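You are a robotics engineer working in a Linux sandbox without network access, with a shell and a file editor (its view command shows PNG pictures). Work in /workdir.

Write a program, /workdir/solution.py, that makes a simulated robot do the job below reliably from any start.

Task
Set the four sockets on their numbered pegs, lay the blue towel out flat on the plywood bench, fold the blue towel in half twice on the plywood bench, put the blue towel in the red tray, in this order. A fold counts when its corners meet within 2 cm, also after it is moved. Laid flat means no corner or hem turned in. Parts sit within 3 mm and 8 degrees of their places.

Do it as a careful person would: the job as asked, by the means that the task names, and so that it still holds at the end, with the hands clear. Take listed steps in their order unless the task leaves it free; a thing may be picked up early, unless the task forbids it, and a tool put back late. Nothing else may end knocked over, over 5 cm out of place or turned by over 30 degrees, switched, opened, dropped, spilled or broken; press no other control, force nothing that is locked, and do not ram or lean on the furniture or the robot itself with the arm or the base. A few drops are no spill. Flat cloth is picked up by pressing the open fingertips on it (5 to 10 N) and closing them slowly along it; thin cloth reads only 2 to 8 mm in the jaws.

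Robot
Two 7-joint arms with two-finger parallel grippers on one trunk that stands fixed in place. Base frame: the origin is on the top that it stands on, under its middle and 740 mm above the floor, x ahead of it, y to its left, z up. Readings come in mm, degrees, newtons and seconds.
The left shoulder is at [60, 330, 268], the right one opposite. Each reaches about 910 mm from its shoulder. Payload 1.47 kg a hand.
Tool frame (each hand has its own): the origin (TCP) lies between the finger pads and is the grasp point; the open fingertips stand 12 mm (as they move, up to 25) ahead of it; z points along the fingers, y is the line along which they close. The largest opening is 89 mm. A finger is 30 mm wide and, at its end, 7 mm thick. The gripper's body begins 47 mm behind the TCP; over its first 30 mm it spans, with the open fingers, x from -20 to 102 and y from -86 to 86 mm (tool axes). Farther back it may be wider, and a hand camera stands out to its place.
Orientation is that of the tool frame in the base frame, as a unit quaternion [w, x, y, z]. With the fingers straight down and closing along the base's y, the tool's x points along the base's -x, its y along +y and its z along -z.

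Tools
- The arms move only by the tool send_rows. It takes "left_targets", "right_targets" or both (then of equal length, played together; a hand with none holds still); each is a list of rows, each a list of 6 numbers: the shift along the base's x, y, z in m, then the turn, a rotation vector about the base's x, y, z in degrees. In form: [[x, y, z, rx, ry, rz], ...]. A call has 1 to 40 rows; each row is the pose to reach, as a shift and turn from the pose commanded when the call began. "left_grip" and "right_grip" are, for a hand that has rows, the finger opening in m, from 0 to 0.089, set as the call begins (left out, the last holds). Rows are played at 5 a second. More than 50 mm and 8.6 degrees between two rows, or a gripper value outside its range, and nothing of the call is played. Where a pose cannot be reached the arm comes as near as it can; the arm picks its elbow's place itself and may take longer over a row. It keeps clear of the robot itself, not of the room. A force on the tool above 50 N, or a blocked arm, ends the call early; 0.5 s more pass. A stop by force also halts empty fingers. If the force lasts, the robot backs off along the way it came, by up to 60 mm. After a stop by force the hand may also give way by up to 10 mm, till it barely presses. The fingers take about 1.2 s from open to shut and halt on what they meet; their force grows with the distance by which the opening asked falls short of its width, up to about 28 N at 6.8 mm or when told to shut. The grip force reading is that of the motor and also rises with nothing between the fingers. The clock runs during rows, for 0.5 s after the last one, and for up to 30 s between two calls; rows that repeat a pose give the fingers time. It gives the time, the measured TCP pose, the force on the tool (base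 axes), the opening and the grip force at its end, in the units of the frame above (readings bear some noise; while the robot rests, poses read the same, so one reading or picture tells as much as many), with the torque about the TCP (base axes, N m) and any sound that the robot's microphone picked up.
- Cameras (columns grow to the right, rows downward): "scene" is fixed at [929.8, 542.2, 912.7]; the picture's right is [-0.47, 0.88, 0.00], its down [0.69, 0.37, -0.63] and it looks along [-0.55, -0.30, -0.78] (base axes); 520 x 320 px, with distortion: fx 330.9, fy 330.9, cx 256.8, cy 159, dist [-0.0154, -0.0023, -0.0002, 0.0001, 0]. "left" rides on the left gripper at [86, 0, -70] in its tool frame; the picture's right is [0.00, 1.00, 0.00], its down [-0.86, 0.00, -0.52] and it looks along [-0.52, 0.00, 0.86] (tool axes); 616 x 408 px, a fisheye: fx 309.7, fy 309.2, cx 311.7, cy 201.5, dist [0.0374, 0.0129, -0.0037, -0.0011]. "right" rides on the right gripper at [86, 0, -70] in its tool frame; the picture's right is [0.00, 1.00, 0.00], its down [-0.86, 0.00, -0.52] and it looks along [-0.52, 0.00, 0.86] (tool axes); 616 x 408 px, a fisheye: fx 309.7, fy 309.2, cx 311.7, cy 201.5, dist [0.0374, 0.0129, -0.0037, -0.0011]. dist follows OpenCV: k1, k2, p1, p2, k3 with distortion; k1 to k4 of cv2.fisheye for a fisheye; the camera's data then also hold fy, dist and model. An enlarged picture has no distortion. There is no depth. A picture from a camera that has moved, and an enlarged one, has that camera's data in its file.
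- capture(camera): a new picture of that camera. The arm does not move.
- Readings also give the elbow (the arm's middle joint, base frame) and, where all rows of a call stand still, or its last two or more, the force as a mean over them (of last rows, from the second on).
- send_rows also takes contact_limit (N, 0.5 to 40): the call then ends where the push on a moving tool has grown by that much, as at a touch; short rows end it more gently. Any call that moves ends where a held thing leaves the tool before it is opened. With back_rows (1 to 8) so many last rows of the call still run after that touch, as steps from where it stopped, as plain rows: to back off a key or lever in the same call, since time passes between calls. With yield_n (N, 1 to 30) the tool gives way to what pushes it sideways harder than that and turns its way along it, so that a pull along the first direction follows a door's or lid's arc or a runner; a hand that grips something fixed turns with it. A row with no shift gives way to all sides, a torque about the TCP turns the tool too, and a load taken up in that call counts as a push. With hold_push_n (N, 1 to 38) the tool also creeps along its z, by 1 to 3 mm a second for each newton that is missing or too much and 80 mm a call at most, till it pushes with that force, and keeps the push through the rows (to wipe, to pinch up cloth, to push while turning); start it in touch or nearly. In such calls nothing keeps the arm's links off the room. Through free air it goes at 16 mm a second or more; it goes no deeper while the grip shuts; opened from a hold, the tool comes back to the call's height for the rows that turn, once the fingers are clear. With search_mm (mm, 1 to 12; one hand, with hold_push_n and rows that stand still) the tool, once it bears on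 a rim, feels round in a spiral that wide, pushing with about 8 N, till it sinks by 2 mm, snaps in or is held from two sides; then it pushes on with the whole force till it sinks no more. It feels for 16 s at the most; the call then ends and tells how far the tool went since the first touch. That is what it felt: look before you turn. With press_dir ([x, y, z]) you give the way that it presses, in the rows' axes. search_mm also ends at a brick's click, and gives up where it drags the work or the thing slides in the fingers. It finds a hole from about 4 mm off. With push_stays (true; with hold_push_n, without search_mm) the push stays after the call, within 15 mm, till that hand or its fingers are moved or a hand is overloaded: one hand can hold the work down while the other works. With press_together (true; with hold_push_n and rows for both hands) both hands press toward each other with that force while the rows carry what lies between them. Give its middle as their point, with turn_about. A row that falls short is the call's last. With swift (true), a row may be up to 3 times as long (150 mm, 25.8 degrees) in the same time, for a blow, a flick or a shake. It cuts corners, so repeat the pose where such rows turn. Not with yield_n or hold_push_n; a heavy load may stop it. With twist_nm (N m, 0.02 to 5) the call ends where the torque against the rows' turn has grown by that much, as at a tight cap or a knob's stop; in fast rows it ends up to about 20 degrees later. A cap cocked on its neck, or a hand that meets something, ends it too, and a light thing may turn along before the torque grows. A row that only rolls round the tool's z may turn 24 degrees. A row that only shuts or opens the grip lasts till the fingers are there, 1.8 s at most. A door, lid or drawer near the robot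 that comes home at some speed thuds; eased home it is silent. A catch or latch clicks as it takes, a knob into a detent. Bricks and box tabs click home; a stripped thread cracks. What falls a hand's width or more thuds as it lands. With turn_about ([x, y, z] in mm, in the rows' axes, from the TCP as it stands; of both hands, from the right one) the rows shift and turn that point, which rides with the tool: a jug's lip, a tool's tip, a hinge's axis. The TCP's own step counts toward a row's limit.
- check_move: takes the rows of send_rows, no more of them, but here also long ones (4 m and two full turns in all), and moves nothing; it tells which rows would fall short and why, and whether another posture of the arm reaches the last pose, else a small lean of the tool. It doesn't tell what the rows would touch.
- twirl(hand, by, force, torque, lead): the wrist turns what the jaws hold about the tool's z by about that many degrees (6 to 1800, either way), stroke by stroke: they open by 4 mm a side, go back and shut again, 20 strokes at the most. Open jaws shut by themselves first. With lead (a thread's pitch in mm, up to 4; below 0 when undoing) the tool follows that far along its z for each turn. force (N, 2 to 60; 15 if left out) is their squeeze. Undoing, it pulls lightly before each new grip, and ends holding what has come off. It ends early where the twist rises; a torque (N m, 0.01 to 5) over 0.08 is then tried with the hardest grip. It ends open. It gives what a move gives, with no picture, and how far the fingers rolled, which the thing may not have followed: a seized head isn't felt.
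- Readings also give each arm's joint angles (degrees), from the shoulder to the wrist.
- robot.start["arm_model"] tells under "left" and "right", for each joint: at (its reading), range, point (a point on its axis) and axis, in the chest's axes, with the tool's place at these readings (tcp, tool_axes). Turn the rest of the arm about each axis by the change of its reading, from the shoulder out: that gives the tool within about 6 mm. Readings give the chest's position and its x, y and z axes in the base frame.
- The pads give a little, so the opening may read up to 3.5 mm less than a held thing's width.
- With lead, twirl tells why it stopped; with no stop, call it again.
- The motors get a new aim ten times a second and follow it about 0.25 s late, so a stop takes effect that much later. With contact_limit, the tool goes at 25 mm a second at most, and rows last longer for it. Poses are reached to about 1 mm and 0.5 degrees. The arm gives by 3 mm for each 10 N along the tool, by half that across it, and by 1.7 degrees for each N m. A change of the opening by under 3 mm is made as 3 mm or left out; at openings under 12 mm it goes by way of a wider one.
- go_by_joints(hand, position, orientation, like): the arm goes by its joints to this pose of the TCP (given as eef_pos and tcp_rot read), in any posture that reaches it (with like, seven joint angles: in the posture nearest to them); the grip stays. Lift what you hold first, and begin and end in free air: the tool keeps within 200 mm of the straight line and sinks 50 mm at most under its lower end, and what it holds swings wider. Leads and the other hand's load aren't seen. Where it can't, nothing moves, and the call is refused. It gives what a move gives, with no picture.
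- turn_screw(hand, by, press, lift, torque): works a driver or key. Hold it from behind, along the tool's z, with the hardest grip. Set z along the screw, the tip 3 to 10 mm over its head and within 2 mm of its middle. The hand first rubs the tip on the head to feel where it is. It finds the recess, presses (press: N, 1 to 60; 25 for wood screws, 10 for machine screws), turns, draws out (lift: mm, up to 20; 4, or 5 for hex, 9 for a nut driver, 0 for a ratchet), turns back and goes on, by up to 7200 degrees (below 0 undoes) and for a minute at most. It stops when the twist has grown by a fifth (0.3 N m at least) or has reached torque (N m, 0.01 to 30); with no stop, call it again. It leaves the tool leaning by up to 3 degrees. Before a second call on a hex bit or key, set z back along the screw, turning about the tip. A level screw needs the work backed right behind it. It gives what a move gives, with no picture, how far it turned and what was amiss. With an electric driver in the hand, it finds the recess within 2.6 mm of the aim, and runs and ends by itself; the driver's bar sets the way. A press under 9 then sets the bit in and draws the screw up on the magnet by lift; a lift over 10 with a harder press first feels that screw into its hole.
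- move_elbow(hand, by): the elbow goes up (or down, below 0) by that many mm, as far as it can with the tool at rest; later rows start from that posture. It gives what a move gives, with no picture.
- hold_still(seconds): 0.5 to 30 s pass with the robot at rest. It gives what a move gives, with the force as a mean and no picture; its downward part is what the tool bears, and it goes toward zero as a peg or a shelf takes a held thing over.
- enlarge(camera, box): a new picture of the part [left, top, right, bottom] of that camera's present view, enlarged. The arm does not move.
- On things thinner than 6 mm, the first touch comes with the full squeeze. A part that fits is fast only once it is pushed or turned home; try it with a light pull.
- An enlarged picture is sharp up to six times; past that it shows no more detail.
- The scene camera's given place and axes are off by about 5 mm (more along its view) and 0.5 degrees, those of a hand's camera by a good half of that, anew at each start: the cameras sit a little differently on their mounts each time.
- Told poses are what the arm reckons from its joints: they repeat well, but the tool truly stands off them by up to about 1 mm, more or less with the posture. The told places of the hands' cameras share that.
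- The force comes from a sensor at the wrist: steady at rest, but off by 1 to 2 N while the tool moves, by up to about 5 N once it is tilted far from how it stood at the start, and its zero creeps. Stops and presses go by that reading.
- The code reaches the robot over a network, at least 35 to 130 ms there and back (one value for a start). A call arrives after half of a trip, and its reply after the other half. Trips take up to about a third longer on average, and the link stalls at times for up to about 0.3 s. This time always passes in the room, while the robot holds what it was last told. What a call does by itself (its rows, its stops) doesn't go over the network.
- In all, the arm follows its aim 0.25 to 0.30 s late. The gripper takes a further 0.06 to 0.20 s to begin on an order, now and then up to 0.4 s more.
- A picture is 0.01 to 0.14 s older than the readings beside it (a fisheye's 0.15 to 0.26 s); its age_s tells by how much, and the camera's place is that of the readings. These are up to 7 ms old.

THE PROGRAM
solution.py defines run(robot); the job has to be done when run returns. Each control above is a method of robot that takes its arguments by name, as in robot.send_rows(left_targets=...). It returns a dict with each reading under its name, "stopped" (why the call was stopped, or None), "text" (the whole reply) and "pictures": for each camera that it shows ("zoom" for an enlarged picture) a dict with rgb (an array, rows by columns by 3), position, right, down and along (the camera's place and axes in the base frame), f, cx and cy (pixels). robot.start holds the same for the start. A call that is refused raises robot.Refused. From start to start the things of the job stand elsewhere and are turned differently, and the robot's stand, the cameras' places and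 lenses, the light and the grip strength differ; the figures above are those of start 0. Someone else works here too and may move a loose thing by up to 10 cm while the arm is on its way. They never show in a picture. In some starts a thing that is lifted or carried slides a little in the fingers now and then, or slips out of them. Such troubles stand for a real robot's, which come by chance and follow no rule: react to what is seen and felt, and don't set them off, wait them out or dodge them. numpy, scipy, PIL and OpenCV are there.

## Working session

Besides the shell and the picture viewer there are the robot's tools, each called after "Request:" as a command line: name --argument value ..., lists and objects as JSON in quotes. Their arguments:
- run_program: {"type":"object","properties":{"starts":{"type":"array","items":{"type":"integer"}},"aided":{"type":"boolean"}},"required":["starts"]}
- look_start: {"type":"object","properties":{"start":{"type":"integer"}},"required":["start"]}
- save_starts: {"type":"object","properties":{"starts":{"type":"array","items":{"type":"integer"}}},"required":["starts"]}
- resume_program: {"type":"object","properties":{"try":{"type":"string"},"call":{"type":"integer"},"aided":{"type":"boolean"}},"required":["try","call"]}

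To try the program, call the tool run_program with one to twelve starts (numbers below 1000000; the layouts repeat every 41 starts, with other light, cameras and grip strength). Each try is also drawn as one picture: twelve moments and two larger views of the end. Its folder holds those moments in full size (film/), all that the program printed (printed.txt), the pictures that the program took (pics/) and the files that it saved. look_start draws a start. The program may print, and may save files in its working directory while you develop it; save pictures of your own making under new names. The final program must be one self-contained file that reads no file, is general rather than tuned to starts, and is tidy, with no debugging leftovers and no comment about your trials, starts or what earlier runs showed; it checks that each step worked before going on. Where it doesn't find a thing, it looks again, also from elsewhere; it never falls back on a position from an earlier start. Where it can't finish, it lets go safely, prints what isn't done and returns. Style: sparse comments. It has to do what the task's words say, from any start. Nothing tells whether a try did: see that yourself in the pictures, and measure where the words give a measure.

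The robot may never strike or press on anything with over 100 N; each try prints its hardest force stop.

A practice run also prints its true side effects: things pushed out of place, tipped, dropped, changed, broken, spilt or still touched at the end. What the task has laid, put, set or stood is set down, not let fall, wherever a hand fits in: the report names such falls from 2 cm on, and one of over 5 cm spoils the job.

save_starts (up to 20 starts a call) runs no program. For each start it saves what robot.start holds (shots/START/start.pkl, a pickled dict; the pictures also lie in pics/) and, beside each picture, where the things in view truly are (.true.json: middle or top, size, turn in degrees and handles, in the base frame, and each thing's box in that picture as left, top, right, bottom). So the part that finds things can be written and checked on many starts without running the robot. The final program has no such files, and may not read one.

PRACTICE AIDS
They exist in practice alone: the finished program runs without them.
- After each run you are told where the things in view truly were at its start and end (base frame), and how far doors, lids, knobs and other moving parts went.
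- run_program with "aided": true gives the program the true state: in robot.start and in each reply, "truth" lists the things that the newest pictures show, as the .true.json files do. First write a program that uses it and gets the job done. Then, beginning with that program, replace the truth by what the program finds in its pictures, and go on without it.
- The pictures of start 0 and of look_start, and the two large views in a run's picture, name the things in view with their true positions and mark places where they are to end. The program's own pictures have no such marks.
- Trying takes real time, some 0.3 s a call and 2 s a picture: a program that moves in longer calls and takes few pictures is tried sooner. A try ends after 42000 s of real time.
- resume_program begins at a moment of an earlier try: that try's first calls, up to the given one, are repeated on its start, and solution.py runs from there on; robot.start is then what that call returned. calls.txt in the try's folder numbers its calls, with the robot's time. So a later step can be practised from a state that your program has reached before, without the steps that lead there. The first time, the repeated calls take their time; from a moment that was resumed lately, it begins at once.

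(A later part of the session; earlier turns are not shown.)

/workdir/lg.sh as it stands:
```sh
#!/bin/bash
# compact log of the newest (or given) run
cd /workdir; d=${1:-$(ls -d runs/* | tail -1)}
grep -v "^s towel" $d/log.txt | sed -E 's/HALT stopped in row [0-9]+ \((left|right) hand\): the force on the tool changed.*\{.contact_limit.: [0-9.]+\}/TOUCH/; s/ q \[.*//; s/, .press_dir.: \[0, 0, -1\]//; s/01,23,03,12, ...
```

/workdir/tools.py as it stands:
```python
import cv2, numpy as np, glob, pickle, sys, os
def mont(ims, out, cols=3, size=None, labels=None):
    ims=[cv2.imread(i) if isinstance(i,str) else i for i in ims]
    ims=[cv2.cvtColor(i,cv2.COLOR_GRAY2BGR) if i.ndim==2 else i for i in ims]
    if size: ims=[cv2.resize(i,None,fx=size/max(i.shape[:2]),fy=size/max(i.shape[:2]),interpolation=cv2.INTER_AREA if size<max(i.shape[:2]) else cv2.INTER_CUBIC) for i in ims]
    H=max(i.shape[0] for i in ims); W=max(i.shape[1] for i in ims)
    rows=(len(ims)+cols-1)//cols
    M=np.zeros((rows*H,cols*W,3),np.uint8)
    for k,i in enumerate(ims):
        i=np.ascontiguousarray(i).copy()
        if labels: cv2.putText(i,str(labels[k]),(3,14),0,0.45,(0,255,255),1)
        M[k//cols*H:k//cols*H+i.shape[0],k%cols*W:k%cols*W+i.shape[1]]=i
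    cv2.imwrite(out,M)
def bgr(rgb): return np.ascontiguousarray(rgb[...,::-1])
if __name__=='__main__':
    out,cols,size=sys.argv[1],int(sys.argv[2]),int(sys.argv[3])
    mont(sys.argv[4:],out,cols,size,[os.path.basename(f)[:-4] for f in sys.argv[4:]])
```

View /workdir/tmp/m.png

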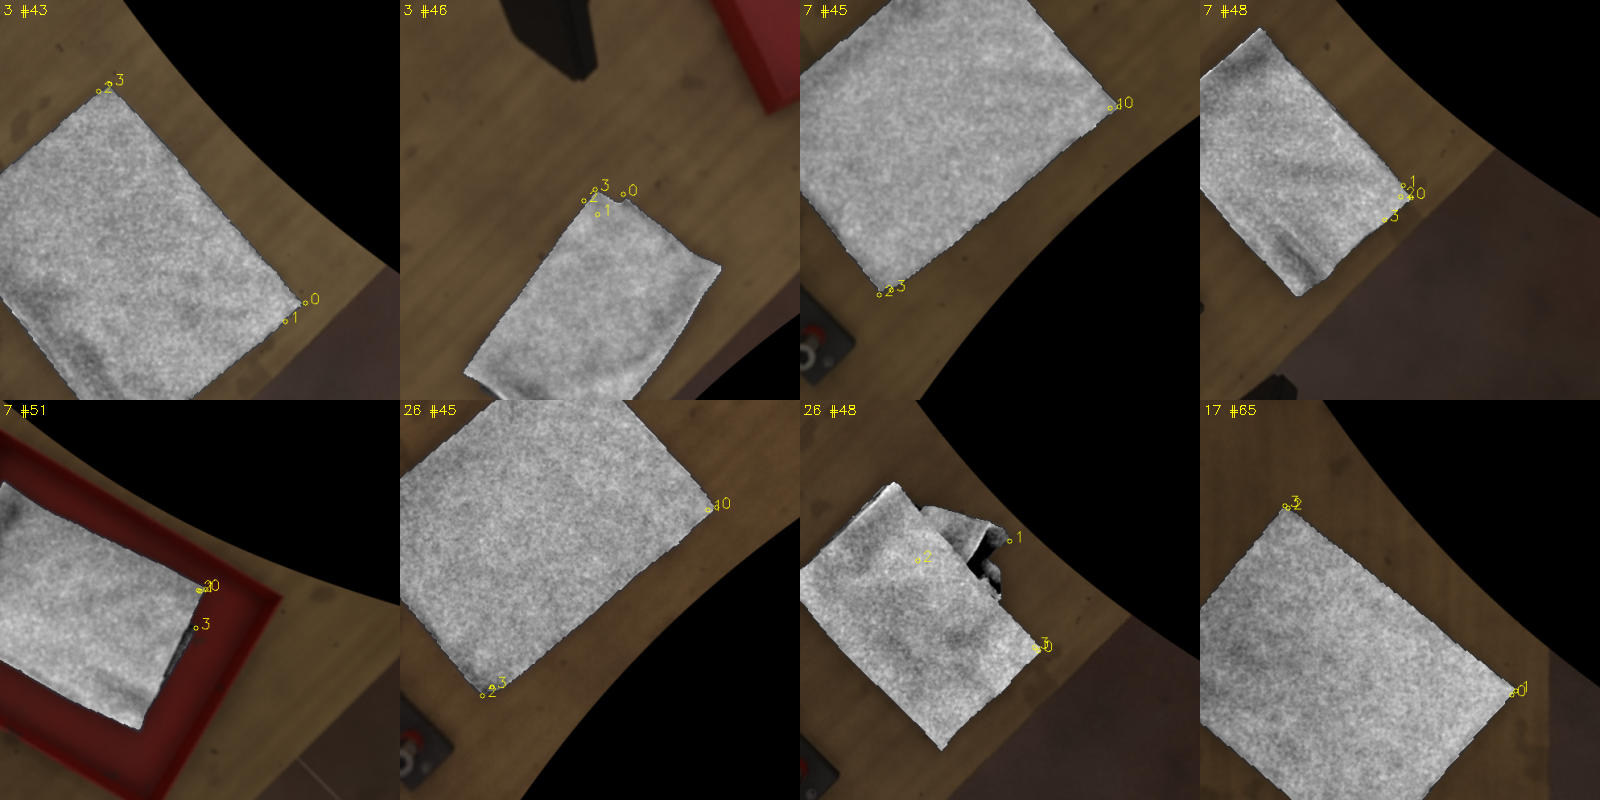

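```bash
cd /workdir && for s in 3 7 26; do echo == $s; grep -A1 "LOOK Sheet(area 9\|HANG\|TAIL" runs/090_start$s/log.txt | grep " T \|TAIL" | sed -E 's/01,23,03,12,02,13://' | head -$([ $s = 7 ] && echo 7 || echo 5); done; f=""; for s in 3 7 26 17 38; do f="$f $(ls runs/090_start$s/pics/*zoom.png | awk -F/ '{n=$NF+0; if (n>175) print}' | head -3)"; done; python3 tools.py tmp/m.png 3 520 $f
```

```text
== 3
    TAIL [[244, 39, 340], [271, 55, 366]] hold z 668.0
    TAIL [[301, 0, 348], [286, 79, 454]] hold z 858.0
   HANG T [[297, 387, 336], [453, -7, 300], [442, -59, 78], [285, 355, 91]] 0.21 344.0  [425, 443, 247, 228, 535, 450]
 T [[589, 141, 7], [342, -232, 5], [98, -68, 1], [382, 284, 6]] 0.95 36.0  [447, 452, 252, 294, 534, 518]
 T [[611, 124, 1], [343, -232, 5], [98, -67, 1], [381, 284, 6]] 0.96 13.0  [446, 451, 280, 295, 547, 517]
== 7
    TAIL [[343, 17, 434], [294, -80, 452]] hold z 668.0
    TAIL [[332, -4, 433], [232, -44, 449]] hold z 668.0
    TAIL [[307, 42, 339], [319, 66, 440]] hold z 858.0
   HANG T [[248, -156, 332], [482, 195, 288], [443, 264, 75], [263, -147, 95]] 0.19 347.0  [424, 449, 238, 227, 530, 450]
 T [[573, 51, 5], [313, 410, 1], [75, 257, 1], [356, -100, 1]] 0.95 27.0  [443, 454, 264, 283, 539, 512]
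 T [[593, 59, 2], [321, 407, 1], [82, 255, 1], [355, -102, 1]] 0.96 15.0  [442, 449, 287, 283, 547, 510]
 T [[593, 60, 2], [328, 429, 1], [84, 262, 1], [355, -102, 1]] 0.99 8.0  [454, 454, 288, 296, 548, 532]
== 26
    TAIL [[363, 46, 424], [265, -7, 437]] hold z 668.0
    TAIL [[319, 64, 346], [360, 60, 438]] hold z 858.0
    TAIL [[346, 34, 346], [369, -4, 439]] hold z 858.0
   HANG T [[274, -53, 320], [453, 349, 291], [384, 389, 73], [276, -37, 115]] 0.2 351.0  [441, 441, 206, 232, 518, 460]
 T [[623, 84, 4], [337, 434, 1], [109, 252, 4], [396, -83, 12]] 0.98 12.0  [452, 441, 282, 292, 541, 520]
```

View /workdir/tmp/m.png

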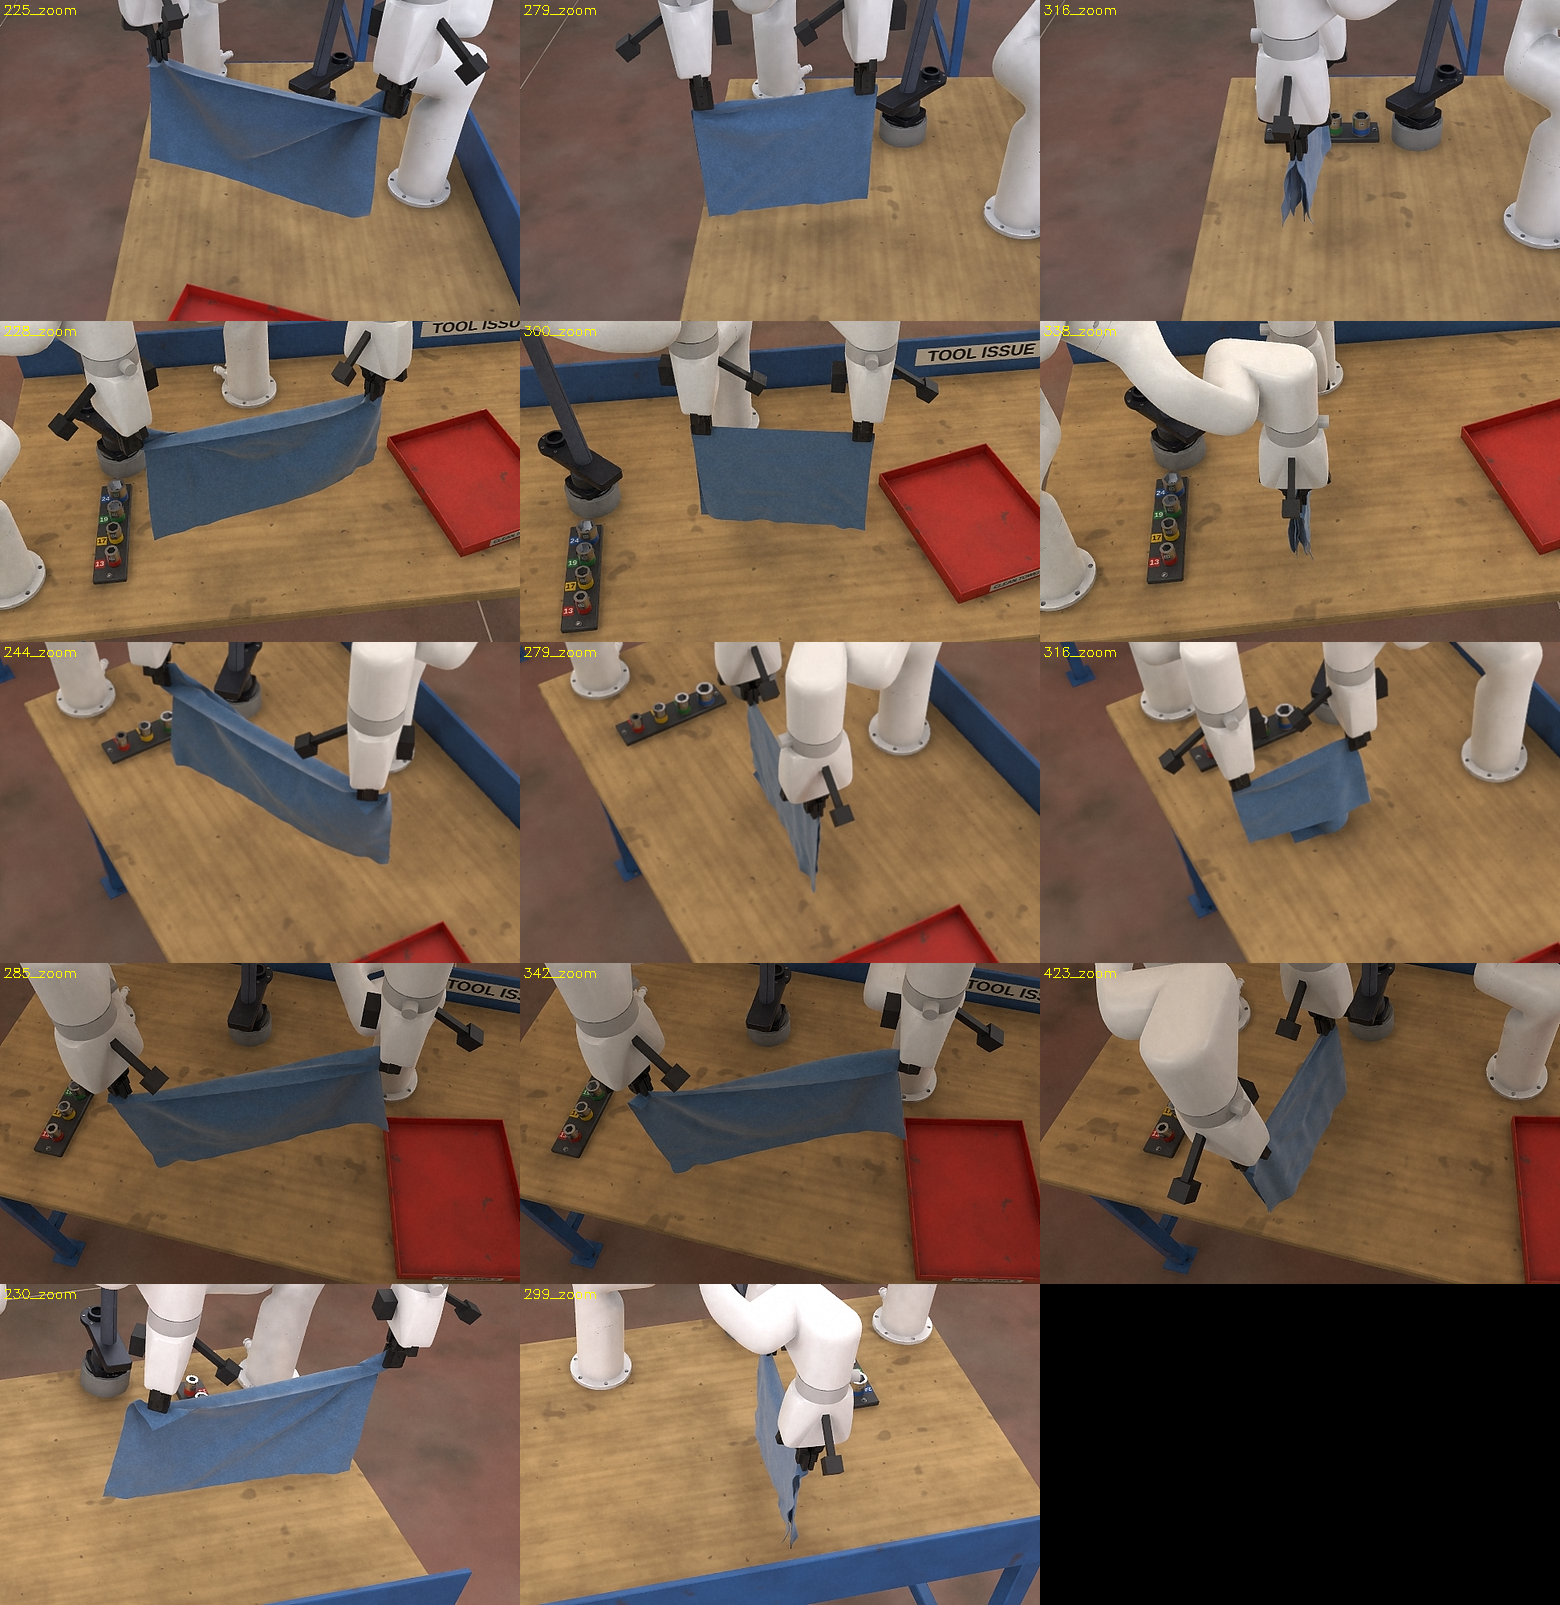

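```bash
cd /workdir && cat src/bench.py | sed -n 1,62p; sh() { echo "== $1"; TAIL=4000 W=260 ./lg.sh runs/090_start$1 | grep -m1 -B$3 "$2" | sed -E 's/; the commanded pose is now the measured one//; s/HALT stopped in//' | cut -c1-230; }; sh 0 "TROUBLE" 3; sh 6 TROUBLE 3; sh 12 TROUBLE 3; sh 17 TROUBLE 4; sh 13 TROUBLE 5; sh 38 TROUBLE 6; grep "above 50\|50 N" runs/090_start38/log.txt | cut -c1-330
```

```text
class Bench:
    """What is known to stand on the bench, as seen from above."""

    def __init__(self):
        self.grid = Grid((350, 0), (750, 1000), 5)
        self.rail, self.sockets = None, {}

    def votes(self, pictures, kind, z):
        """In how many pictures each cell at height z is of that kind."""
        points, total = self.grid.points(z), 0
        for picture in pictures:
            steep = np.linalg.norm(points[..., :2] - picture.pos[:2], axis=2) < 1.9 * (picture.pos[2] - z)
            total = total + steep * picture.sample(points, kind(picture).astype(np.float32))
        return total

    def draw(self, pictures):
        wood = self.votes(pictures, woody, 0) > 0.6
        self.wood = ndimage.binary_opening(wood, np.ones((3, 3)))
        labels = ndimage.label(self.wood)[0]
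        self.wood = (np.bincount(labels.ravel()) > 400)[labels] & self.wood
        box = cv2.boxPoints(cv2.minAreaRect(cv2.findNonZero(self.wood.astype(np.uint8))))
        self.top = cv2.fillConvexPoly(np.zeros(wood.shape, np.uint8), box.round().astype(np.int32), 1) > 0
        self.corners = self.grid.xy(box)
        self.wall = self.backboard(pictures)
        self.cloth = self.largest((self.votes(pictures, clothy, 10) > 0.6) & ~wood)
        self.tray = self.largest((self.votes(pictures, lambda p: dyed(p, 0), 15) > 0.6) & ~wood)
        self.relief = ndimage.grey_dilation(np.maximum(130.0 * self.wall, 30.0 * self.tray), 3)

    def backboard(self, pictures):
        """All that lies beyond the side on which blue paint stands."""
        def blue(side):
            line = np.linspace(at(side[0], 50), at(side[1], 50), 60)[None]
            seen = np.concatenate([p.sample(line, p.tint)[p.shows(line)] @ [-1, 1] > 0.7 for p in pictures])
            return (seen.sum() + 1) / (len(seen) + 2)

        a, b = max(zip(self.corners, np.roll(self.corners, -1, 0)), key=blue)
        return (self.grid.points()[..., :2] - a) @ unit(a + b - 2 * self.corners.mean(0)) > -10

    def largest(self, mask):
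        """The largest broad patch that lies within the plywood's outline."""
        labels = ndimage.label(ndimage.binary_opening(mask & self.top, np.ones((5, 5))))[0]
        return ndimage.binary_fill_holes(labels == 1 + np.argmax(np.bincount(labels.ravel(), minlength=2)[1:]))

    def lookup(self, raster, xy):
        cells = np.clip(np.rint(self.grid.cells(xy)).astype(int), 0, np.array(raster.shape[::-1]) - 1)
        return raster[cells[..., 1], cells[..., 0]]

    def height(self, xy, without=None, margin=2.0, cloth=55.0):
        top = np.maximum(self.lookup(self.relief, xy), RAIL_TOP * (self.rail.gap(xy) < margin))
        top = np.maximum(top, cloth * self.lookup(self.cloth, xy))
        discs = [(self.rail.peg(k), 7, PEG_TOP) for k in range(4)] + [(np.zeros(2), 50, 125)]
        for k, socket in self.sockets.items():
            if k != without:
                z = socket.middle[2] + (LENGTH / 2 if abs(socket.axis[2]) > 0.85 else socket.radius)
                discs += [(socket.middle[:2] + d * socket.axis[:2], socket.radius + 0.5, z) for d in (-14, 0, 14)]
        centres, radii, heights = (np.array(v) for v in zip(*discs))
        inside = ((xy[..., None, :] - centres) ** 2).sum(-1) < (radii + margin) ** 2
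        return np.maximum(top, (inside * heights).max(-1))

    def candidates(self, pictures, k):
        """Where the k-th socket may be, likeliest first."""
        spots = []
== 0
 HANG T [[178, -94, 75], [473, 241, 58], [447, 257, 312], [148, -45, 297]] 0.18 320.0 [447, 425, 229, 256, 502, 495]
  row 12 (left hand): the held thing left the tool l t 539.9 [536.7 184. 209.4] [ 6. 0. -0.] F [ 0.8 -0.5 -0.6] w 0.0 22.5
  row 12 (left hand): the held thing left the tool r t 539.9 [ 280.8 -120.7 208.9] [97. -0. 0.] F [-0.9 0.1 -1.1] w 2.4 27.4
[539.9 #54] TROUBLE in spread: a move was cut short: stopped in row 12 (left hand): the held thing left the tool
== 6
[273.4 #34] STEP gather
[273.4 #34] STEP catch
  row 8 (right hand): the held thing left the tool r t 277.0 [297.5 -7. 427.5] [45. 8. 45.] F [-0.4 0. 0.5] w 0.0 20.1
[277.0 #34] TROUBLE in catch: a move was cut short: stopped in row 8 (right hand): the held thing left the tool
== 12
 HANG T [[511, 58, 63], [319, 451, 95], [318, 460, 325], [504, 74, 290]] 0.17 345.0 [439, 430, 228, 230, 517, 463]
 HALT right hand out of reach, approached as far as the arm can l t 491.2 [280.1 396.3 308.4] [26. 0. 0.] F [ 0.5 0. -0.5] w 2.0 27.8
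 HALT right hand out of reach, approached as far as the arm can r t 491.2 [ 36.2 85.6 307.1] [19. -0. 0.] F [ 0.5 0.8 -1.6] w 2.0 27.7
[491.2 #63] TROUBLE in gather: a move was cut short: right hand out of reach, approached as far as the arm can
== 17
 impossible {'left': '[435.1 198.9 50. 60.7 0. -0. ]', 'right': '[ 364.9 -198.9 50. 41.5 0. 0. ]'} row 3: the arm would meet the robot's body; short by 12.0 mm and 2.0 d
  row 16 (right hand): the held thing left the tool l t 363.4 [ 83.6 224.3 308.8] [61. 0. 0.] F [ 0.2 0.6 -0.2] w 1.7 27.2
  row 16 (right hand): the held thing left the tool r t 363.4 [ 13.3 -174.3 308.4] [42. 0. 0.] F [ 0. -0.1 0.2] w 0.0 21.6
LOW ELBOW right [-215.0, -429.0, 324.9] [ 24.3 -88.1 25.9 143.9 30.3 119.9 -0.1]
[363.4 #48] TROUBLE in gather: a move was cut short: stopped in row 16 (right hand): the held thing left the tool
== 13
 impossible {'left': '[448. 166.8 50. 48.9 0. -0. ]', 'right': '[ 312. -206.8 50. 35.6 0. 0. ]'} row 4: the arm would meet the robot's body; short by 49.0 mm and 10.0 
 impossible {'left': '[459.4 112.1 50. 38.9 0. -0. ]', 'right': '[ 264. -230.5 49.7 25.6 -8.1 -3.9]'} row 4: the arm would meet the robot's body; short by 54.0 mm and 6.0 d
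 impossible {'left': '[467.8 92.3 50. 28.9 0. -0. ]', 'right': '[ 217.1 -208.5 49.2 15.6 -11.9 -9.2]'} row 4: the arm would meet the robot's body; short by 80.0 mm and 10.0 
 impossible {'left': '[432.3 67.8 50. 18.9 0. -0. ]', 'right': '[ 131.9 -179. 47.9 5.6 -10.3 -21.7]'} row 4: the arm would meet the robot's body; short by 54.0 mm and 7.0 d
 impossible {'left': '[472.3 27.8 50. 18.9 0. -0. ]', 'right': '[ 174.8 -221.1 47.9 5.6 -17.4 -16.5]'} row 4: the arm would meet the robot's body; short by 72.0 mm and 11.0 
[323.7 #39] TROUBLE in gather: there is no room for the towel
== 38
  row 2 (left hand): the force on the tool passed its limit at 60 N (the readings are from after the stop); the commanded pose is now the mea r t 292.7 [ 527.6 -288.4 26.1] [44. 0. -0.] F [-0.3 -0.2 1.3] w 40.0 0.1
[303.5 #38 cpu0.0] unwind (left, [200. 620. 300. 60. 0. 0.], (-64, -32, 0, 134, 0, 78, 0)) -> None
 {'left': 89.0} l t 308.0 [368.1 -43.6 400.4] [-15. 15. -4.] F [-0.2 0.3 -0.3] w 88.8 0.2
[309.0 #39] LOOK Sheet(area 96.3 box 456x292 hid 0 ([ 569. -321.] a95 f3) ([609. 120.] a83 f7) ([340. 138.] a94 f5) ([ 281. -301.] a89 f4)) misfit [21, 97, 143] faults [1.4 0.6 0.8 1.5]
 T [[605, 121, 5], [568, -323, 7], [274, -309, 1], [332, 141, 1]] 0.97 23.0 [446, 454, 274, 294, 543, 521]
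[309.0 #39] STEP flatten
[314.4 #39] TROUBLE in flatten: the towel is out of reach
```

```bash
cd /workdir && wc -l src/*.py && cat t.sh mk.sh ed.py && cat exp/full.py exp/e42.py exp/e30.py exp/e51.py
```

```text
   254 src/arms.py
   161 src/base.py
    93 src/bench.py
   241 src/cloth.py
    89 src/dbg.py
    60 src/dbg2.py
    38 src/edges.py
    84 src/eyes.py
   257 src/folder.py
   395 src/sockets.py
   262 src/things.py
   457 src/towel.py
  2391 total
#!/bin/bash
cd /workdir; ./b.sh src/cloth.py src/towel.py src/folder.py src/dbg.py src/dbg2.py "$@"
cd /workdir/tmp && python3 -c "import sys; sys.path.insert(0, '/workdir'); import solution" && echo built
#!/bin/bash
# usage: mk.sh file...  (concatenate into solution.py)
cd /workdir
: > solution.py
for f in "$@"; do cat $f >> solution.py; printf '\n\n' >> solution.py; done
python3 -m py_compile solution.py
T, F, C = "src/towel.py", "src/folder.py", "src/cloth.py"
def sub(path, old, new, n=1):
    s = open(path).read()
    assert s.count(old) >= 1, (path, old[:60])
    open(path, "w").write(s.replace(old, new, n))
def cut(path, start, end, new=""):
    s = open(path).read(); i = s.index(start); j = s.index(end, i + 1) if end else len(s)
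    open(path, "w").write(s[:i] + new + s[j:])
TMAX = 620
def run(robot):
    W = Worker(robot)
    try:
        SocketSetter(W).set_all()
        log(f"[{W.arms.now['t']} #{_n[0]}] STEP sockets done")
        TowelFolder(W).do_all()
        log("STEP DONE")
    except (Trouble, SystemError) as e:
        log("TROUBLE end", e); print("TROUBLE", e)
    log("END", W.arms.now["t"])
def run(robot):
    F = start_towel(robot); A = F.arms
    for k in range(6):
        if F.advance(F.look()): break
def _step(cls, *names):
    for name in names:
        def w(f, name=name):
            def g(self, *a, **k):
                log(f"[{self.arms.now['t']} #{_n[0]}] STEP {name}")
                try:
                    return f(self, *a, **k)
                except Trouble as e:
                    log(f"[{self.arms.now['t']} #{_n[0]}] TROUBLE in {name}: {e}"); raise
            return g
        setattr(cls, name, w(cls.__dict__[name]))
_step(TowelFolder, "gather", "take_peak", "spread", "fold", "stow"); _step(ClothHands, "catch", "unpinch", "flatten")
def _watch(cls, *names):
    for name in names:
        def w(f, name=name):
            def g(self, *a, **k):
                try:
                    return f(self, *a, **k)
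                except Trouble as e:
                    log(f"[{self.arms.now['t']} #{_n[0]}] TROUBLE in {name}: {e}"); raise
            return g
        setattr(cls, name, w(cls.__dict__[name]))
_watch(TowelFolder, "look"); _watch(ClothHands, "take"); _watch(SocketSetter, "step")
_look3 = TowelFolder.look
def _look4(self):
    if self.arms.now["t"] > TMAX: raise SystemError("late")
    return _look3(self)
TowelFolder.look = _look4
TMAX = 9999
_ho = ClothHands.hoist
def _ho2(self, *a, **k):
    r = _ho(self, *a, **k); A = self.arms; snap(A, (*self.line()[0], a[0] / 2), 280); gaps(A, "   HANG"); return r
ClothHands.hoist = _ho2
_f1 = _fmt
def _fmt(v):
    if isinstance(v, Tail): return f"Tail({v.tip.round()} d{v.doubt:.1f} {v.guess} c{v.cost:.0f})"
    return _f1(v)
trace(ClothHands, "find_tail", "tauten", args=False)
_ft = ClothHands.find_tail
def _ft2(self, *a):
    r = _ft(self, *a)
    if truth(self.arms, "towel"): C = corners(self.arms); log("    TAIL", C[np.argsort(C[:, 2])[:2]].astype(int).tolist(), "hold z", max(self.arms.aim[h][2] for h in HANDS).round())
    return r
ClothHands.find_tail = _ft2
```

```bash
cd /workdir && cat src/folder.py
```

```text
SIZES_FOLDED = ((LONG, SHORT), (SHORT, LONG / 2), (LONG / 2, SHORT / 2))


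class TowelFolder:
    def __init__(self, worker):
        self.worker, self.arms, self.eyes, self.bench = worker, worker.arms, worker.eyes, worker.bench
        self.hands = ClothHands(worker)
        self.creases = []
        self.spreads = self.strokes = 0

    def do_all(self):
        self.begin()
        hand, mishaps = None, 0
        for _ in range(30):
            try:
                if hand:
                    self.gather(hand)
                if self.advance(self.look()):
                    return
                hand, mishaps = None, 0
            except Trouble:
                hand, mishaps = self.hands.keep_one(), mishaps + 1
                if not hand or mishaps % 3 == 0:
                    hand = self.hands.let_go()
                if mishaps > 8:
                    break
        raise Trouble("the towel is not " + ("laid out and folded", "folded twice", "in the tray")[len(self.creases)])

    def advance(self, sheet):
        """Checks how the towel lies and takes the next step; a spoilt fold is undone. Tells whether all is done."""
        while self.creases and sheet.misfit(*SIZES_FOLDED[len(self.creases)]) > 16:
            self.creases.pop()
        if len(self.creases) == 2:
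            if self.tray.gap(sheet.line).max() < 0:
                return True
            self.stow(sheet)
        elif self.creases or sheet.faults().max() < 1:
            self.fold(sheet)
        elif self.strokes < 3 and sheet.faults().max() < 3:
            self.strokes += 1
            self.hands.flatten(Spot.on_corner(sheet, sheet.tip_near(sheet.corners()[sheet.faults().argmax()], 30), 41, SCOOP))
        elif self.spreads < 4 and self.long_hems(sheet):
            self.spread(sheet)
        else:
            self.gather(*self.hands.take(self.first_holds(sheet)))
        return False

    def begin(self):
        bench, pictures = self.bench, self.worker.survey(VIEWS)
        bench.draw(pictures)
        if not bench.tray.any():
            raise Trouble("the tray was not found")
        self.tray = Tray(pictures, bench.grid.xy(np.argwhere(bench.tray).mean(0)[::-1]))
        self.hands.map_room(self.tray)
        cells = np.argwhere(bench.cloth)[:, ::-1]
        self.near = bench.grid.xy(cells.mean(0)) if len(cells) else self.hands.centre
        self.axis = toward(90)

    def overhead(self, xy, z):
        arms, free, options = self.arms, [hand for hand in HANDS if hand not in self.hands.holding], []
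        for hand, yaw, pitch in itertools.product(free, range(-180, 180, 15), (16, 30, 44)):
            back = 63 + (pitch - 16) * (z + 70) / 55
            p = pitched(xy - back * toward(yaw), z, arms.easy_yaw(hand, xy, yaw), pitch)
            cost = arms.strain(hand, p) + 6 * (toward(yaw) @ self.axis) ** 2 + dist(arms.aim[hand][:2], xy) / 400
            if cost < math.inf:
                options.append((cost + (pitch - 16) / 3, hand, p))
        for afresh in (False, True):
            for _, hand, p in sorted(options, key=lambda o: o[0])[:10]:
                if other(hand) in free:
                    self.worker.park(other(hand))
                if afresh or arms.astray(hand):
                    self.worker.park(hand)
                way = [arms.here(hand, z=max(arms.aim[hand][2], TRAVEL)), p]
                if arms.possible({hand: way}):
                    arms.move(hand, *way, grip=OPEN)
                    return self.eyes.look(hand)
        raise Trouble("there is no view of the towel")

    def look(self):
        pictures, xy = [], self.near
        for _ in range(4):
            pictures.append(self.overhead(xy, 400 - 70 * len(self.creases)))
            sheet = Sheet(self.bench, pictures, self.near)
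            self.near, self.axis = sheet.middle, sheet.axis
            if not len(sheet.hidden):
                break
            xy = (sheet.middle + sheet.hidden[len(sheet.hidden) // 2]) / 2
        return sheet

    def lay(self, shape, drag, sides, onward, last=7):
        end, angle, n = self.hands.lay(shape, drag, sides, onward, last)
        self.near, self.axis = end - np.mean([t for _, t in shape]) * n, toward(angle)
        return n

    def first_holds(self, sheet):
        """Well inside the outline, since a pinch at a tucked edge would crease it for good."""
        hands, middle = self.hands, sheet.line.mean(0)
        radius = np.clip(250 * (sheet.area / LONG / SHORT - 0.3), 0, 130)
        places = [(max(0, 45 - sheet.depth(xy)) / 2 + abs(dist(xy, middle) - radius) / 10
                   + min(hands.awkward(hand, xy) for hand in HANDS) / 4 + hands.cramped(xy, 60), xy)
                  for xy in Grid(middle, 160, 16).points()[..., :2].reshape(-1, 2) if sheet.depth(xy) > 12]
        for (cost, xy), turn in itertools.product(sorted(places, key=lambda p: p[0])[:12], (0, 45, -45, 90)):
            yield from hands.singles(HANDS, Spot.anywhere(xy, heading(sheet.axis) + turn), cost + abs(turn) / 90)

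    def hold_diagonal(self, hand):
        """From one hold to two opposite corners. Names the hand that has held longer."""
        hands = self.hands
        for _ in range(4):
            hands.catch(hand)
            hands.level(hand)
            if hands.holding[hand].corner and hands.tauten(520) > 480:
                return hand
            hands.release([hand])
            hand = other(hand)
        raise Trouble("no two corners were found")

    def gather(self, hand):
        """Lays the towel down doubled along a diagonal, and opens it by the long hem of the upper half."""
        hands = self.hands
        self.creases, self.spreads = [], 0

        def onward(place):
            return hands.awkward(other(hand), place(-110 * self.worker.side(hand), 110))

        for attempt in range(6):
            hand = self.hold_diagonal(hand)
            # From the same hold the towel falls as before, so then the other hand's half is the upper one.
            hand = other(hand) if attempt % 2 else hand
            half = hands.line()[2] / 2 + 25
            hem = self.take_peak(other(hand), self.lay([(half, -15), (120, 220), (-120, 220), (-half, -15)], 50, (1, -1), onward))
            if hem:
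                return self.lay_open(hem, True)
        raise Trouble("no corner lies open")

    def take_peak(self, hand, n):
        """This hand lets go and takes the far end of the other's long hem, if that lies open."""
        hands, middle = self.hands, self.hands.line()[0]
        kept = tips_of(self.arms.aim[other(hand)])[:2]
        hands.release([hand])
        guess = middle + 110 * unit(middle - kept) - 150 * n
        picture = self.overhead(guess + 30 * n, 260)
        sheet = Sheet(self.bench, [picture], guess, half=300, step=1.0)
        hems = [hem for hem in sheet.hems(10, 48) if 320 < dist(hem.tip.xy, kept) < 470
                and (middle - hem.tip.xy) @ n > 70 and hem.tip.inward @ n > 0.4]
        hem = max(hems, key=lambda hem: hem.along @ unit(kept - middle), default=None)
        if hem is None or sheet.covered(hem, picture):
            return None
        hands.take(hands.singles([hand], Spot.on_corner(sheet, hem.tip)))
        return hem

    def long_hems(self, sheet):
        """Cost, hem and two holds for each long hem with a sound corner. A hold keeps well off a doubled corner."""
        hems, options = sheet.hems(13, 56), []
        for hem in hems if sheet.area > 0.5 * LONG * SHORT else ():
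            twin = next((h for h in hems if h.along @ hem.along < -0.95 and dist(h.tip.xy, hem.place(LONG - 5, 0)) < 30), None)
            if twin:
                cost = (hem.tip.flaw + twin.tip.flaw + abs(dist(hem.tip.xy, twin.tip.xy) - LONG)) / 3
                options.append((cost, hem, Spot.on_corner(sheet, hem.tip), Spot.on_corner(sheet, twin.tip)))
            elif hem.tip.flaw < 10 and 330 < hem.free < 475:
                far = Spot.on_hem(sheet, hem, min(LONG - 100, hem.free - 50))
                options.append((hem.tip.flaw / 3 + 15 + (LONG - hem.free) / 40, hem, Spot.on_corner(sheet, hem.tip), far))
        return options

    def spread(self, sheet):
        """Lays the towel out from near the two ends of a long hem."""
        hands, ways = self.hands, self.long_hems(sheet)
        self.spreads += 1
        grips = hands.take((cost + more / 2, grips) for cost, _, *spots in ways for more, grips in hands.pairings(*spots))
        hem, far = next((hem, far) for _, hem, _, far in ways if any(far is spot for _, spot in grips.values()))
        self.lay_open(hem, far.corner)

    def lay_open(self, hem, neatly):
        """The held hem leads, so that it is not turned over."""
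        hands = self.hands
        side = -np.sign(across(toward(hands.line()[1])) @ hem.inside)
        hands.hoist(310, 440)

        def onward(place):
            return hands.awkward_pair(place(0, -25), place(0, 250)) + hands.awkward_pair(place(190, 235), place(-190, 235)) / 4

        n = self.lay([(225, -35), (225, 262), (-225, 262), (-225, -35)], 70, [side], onward, 26 if neatly else 7)
        hands.unpinch(n) if neatly else hands.release(HANDS)
        self.strokes = 0

    def side_spot(self, sheet, ends, inward, inset, closing, opening=PINCH, share=0.5):
        """Inside the side between these corners."""
        def update(seen):
            a, b = (seen.tip_near(xy, 16).xy for xy in tips)
            return seen.nearest(a + share * (b - a)) + inset * inward

        tips = [sheet.tip_near(xy, 30).xy for xy in ends]
        return Spot(update(sheet), heading(inward) + closing, heading(inward), update, opening)

    def fold(self, sheet):
        """Lifts the towel by the line across its middle and lays the two halves down together."""
        hands, sides = self.hands, sheet.corners().reshape(2, 2, 2)
        length, width = SIZES_FOLDED[len(self.creases)]
        d = unit((sides[1] - sides[0]).mean(0))
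        spots = []
        for ends, inward in zip(sides, (d, -d)):
            closed = self.creases and self.creases[0] @ inward < 0
            spots.append(self.side_spot(sheet, ends, inward, 11 if closed else 19, 90))
            spots[-1].layers = 1 + len(self.creases)
        grips = hands.take(hands.pairings(*spots))
        hang, half = length / 2 - 12, width / 2
        hands.hoist(hang + 35, width - 20)

        def onward(place):
            if self.creases:
                return np.minimum(*(hands.awkward(self.tray_hand(), place(s * half, hang / 2)) for s in (1, -1)))
            return hands.awkward_pair(place(0, 5), place(0, 200)) + hands.awkward(self.tray_hand(), place(0, 20)) / 2

        n = self.lay([(half, -10), (half, hang), (-half, hang), (-half, -10)], 40, (1, -1), onward, 8 + 4 * len(self.creases))
        leftward = grips["left"][1].xy - grips["right"][1].xy
        self.creases = [np.sign(crease @ leftward) * self.axis for crease in self.creases] + [n]
        hands.release(HANDS)

    def find_tray(self):
        tray = Tray([self.overhead(self.tray.middle, 380)], self.tray.middle)
        if tray.sure and max(dist(tray.middle, self.tray.middle), 2 * abs(wrap(tray.yaw - self.tray.yaw, 180))) > 10:
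            self.tray = tray
            self.hands.map_room(tray)

    def tray_hand(self):
        return min(HANDS, key=lambda hand: self.hands.awkward(hand, self.tray.middle))

    def stow(self, sheet):
        """Takes the packet by one end and draws it down into the tray."""
        self.find_tray()
        arms, hands, hand = self.arms, self.hands, self.tray_hand()
        corners = sheet.corners()
        ends = corners[np.argsort(corners @ self.creases[0])[2:]]
        inward = unit(corners.mean(0) - ends.mean(0))
        spot, hang = self.side_spot(sheet, ends, inward, BITE - SCOOP / 2, 0, SCOOP), LONG / 2 - BITE + 8

        def ways(p):
            """Cost, direction and way points of laying it along the tray, the held end leading."""
            options = []
            for n in (toward(self.tray.yaw), -toward(self.tray.yaw)):
                yaw = arms.easy_yaw(hand, self.tray.middle, p[3] + heading(n) - heading(-inward))
                down = [hands.aloft(hand, self.tray.middle + (60 - back) * n, z + 6, yaw) for back, z in hands.descent(hang, 40)]
                options.append((max(hands.toil(hand, q, 30) for q in down + [shifted(down[-1], 44 * n)]), n, down))
            return sorted(options, key=lambda o: o[0])

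        hands.take((cost + ways(p)[0][0], {hand: (p, spot)}) for cost, p in hands.pinches(hand, spot))
        p = arms.aim[hand]
        for cost, n, down in ways(p):
            over = [raised(shifted(p, 30 * inward), 100), raised(shifted(p, 120 * inward), hang + 65), raised(down[0], 40)]
            if cost < math.inf and arms.possible({hand: over + down}):
                arms.move(hand, *over, speed=130)
                arms.wait(1)
                hands.check_hold()
                arms.move(hand, *down, speed=100)
                hands.smooth_out(hand, n)
                self.near, self.axis, self.creases[0] = self.tray.middle, n, n
                return
        raise Trouble("the tray is out of reach")
```

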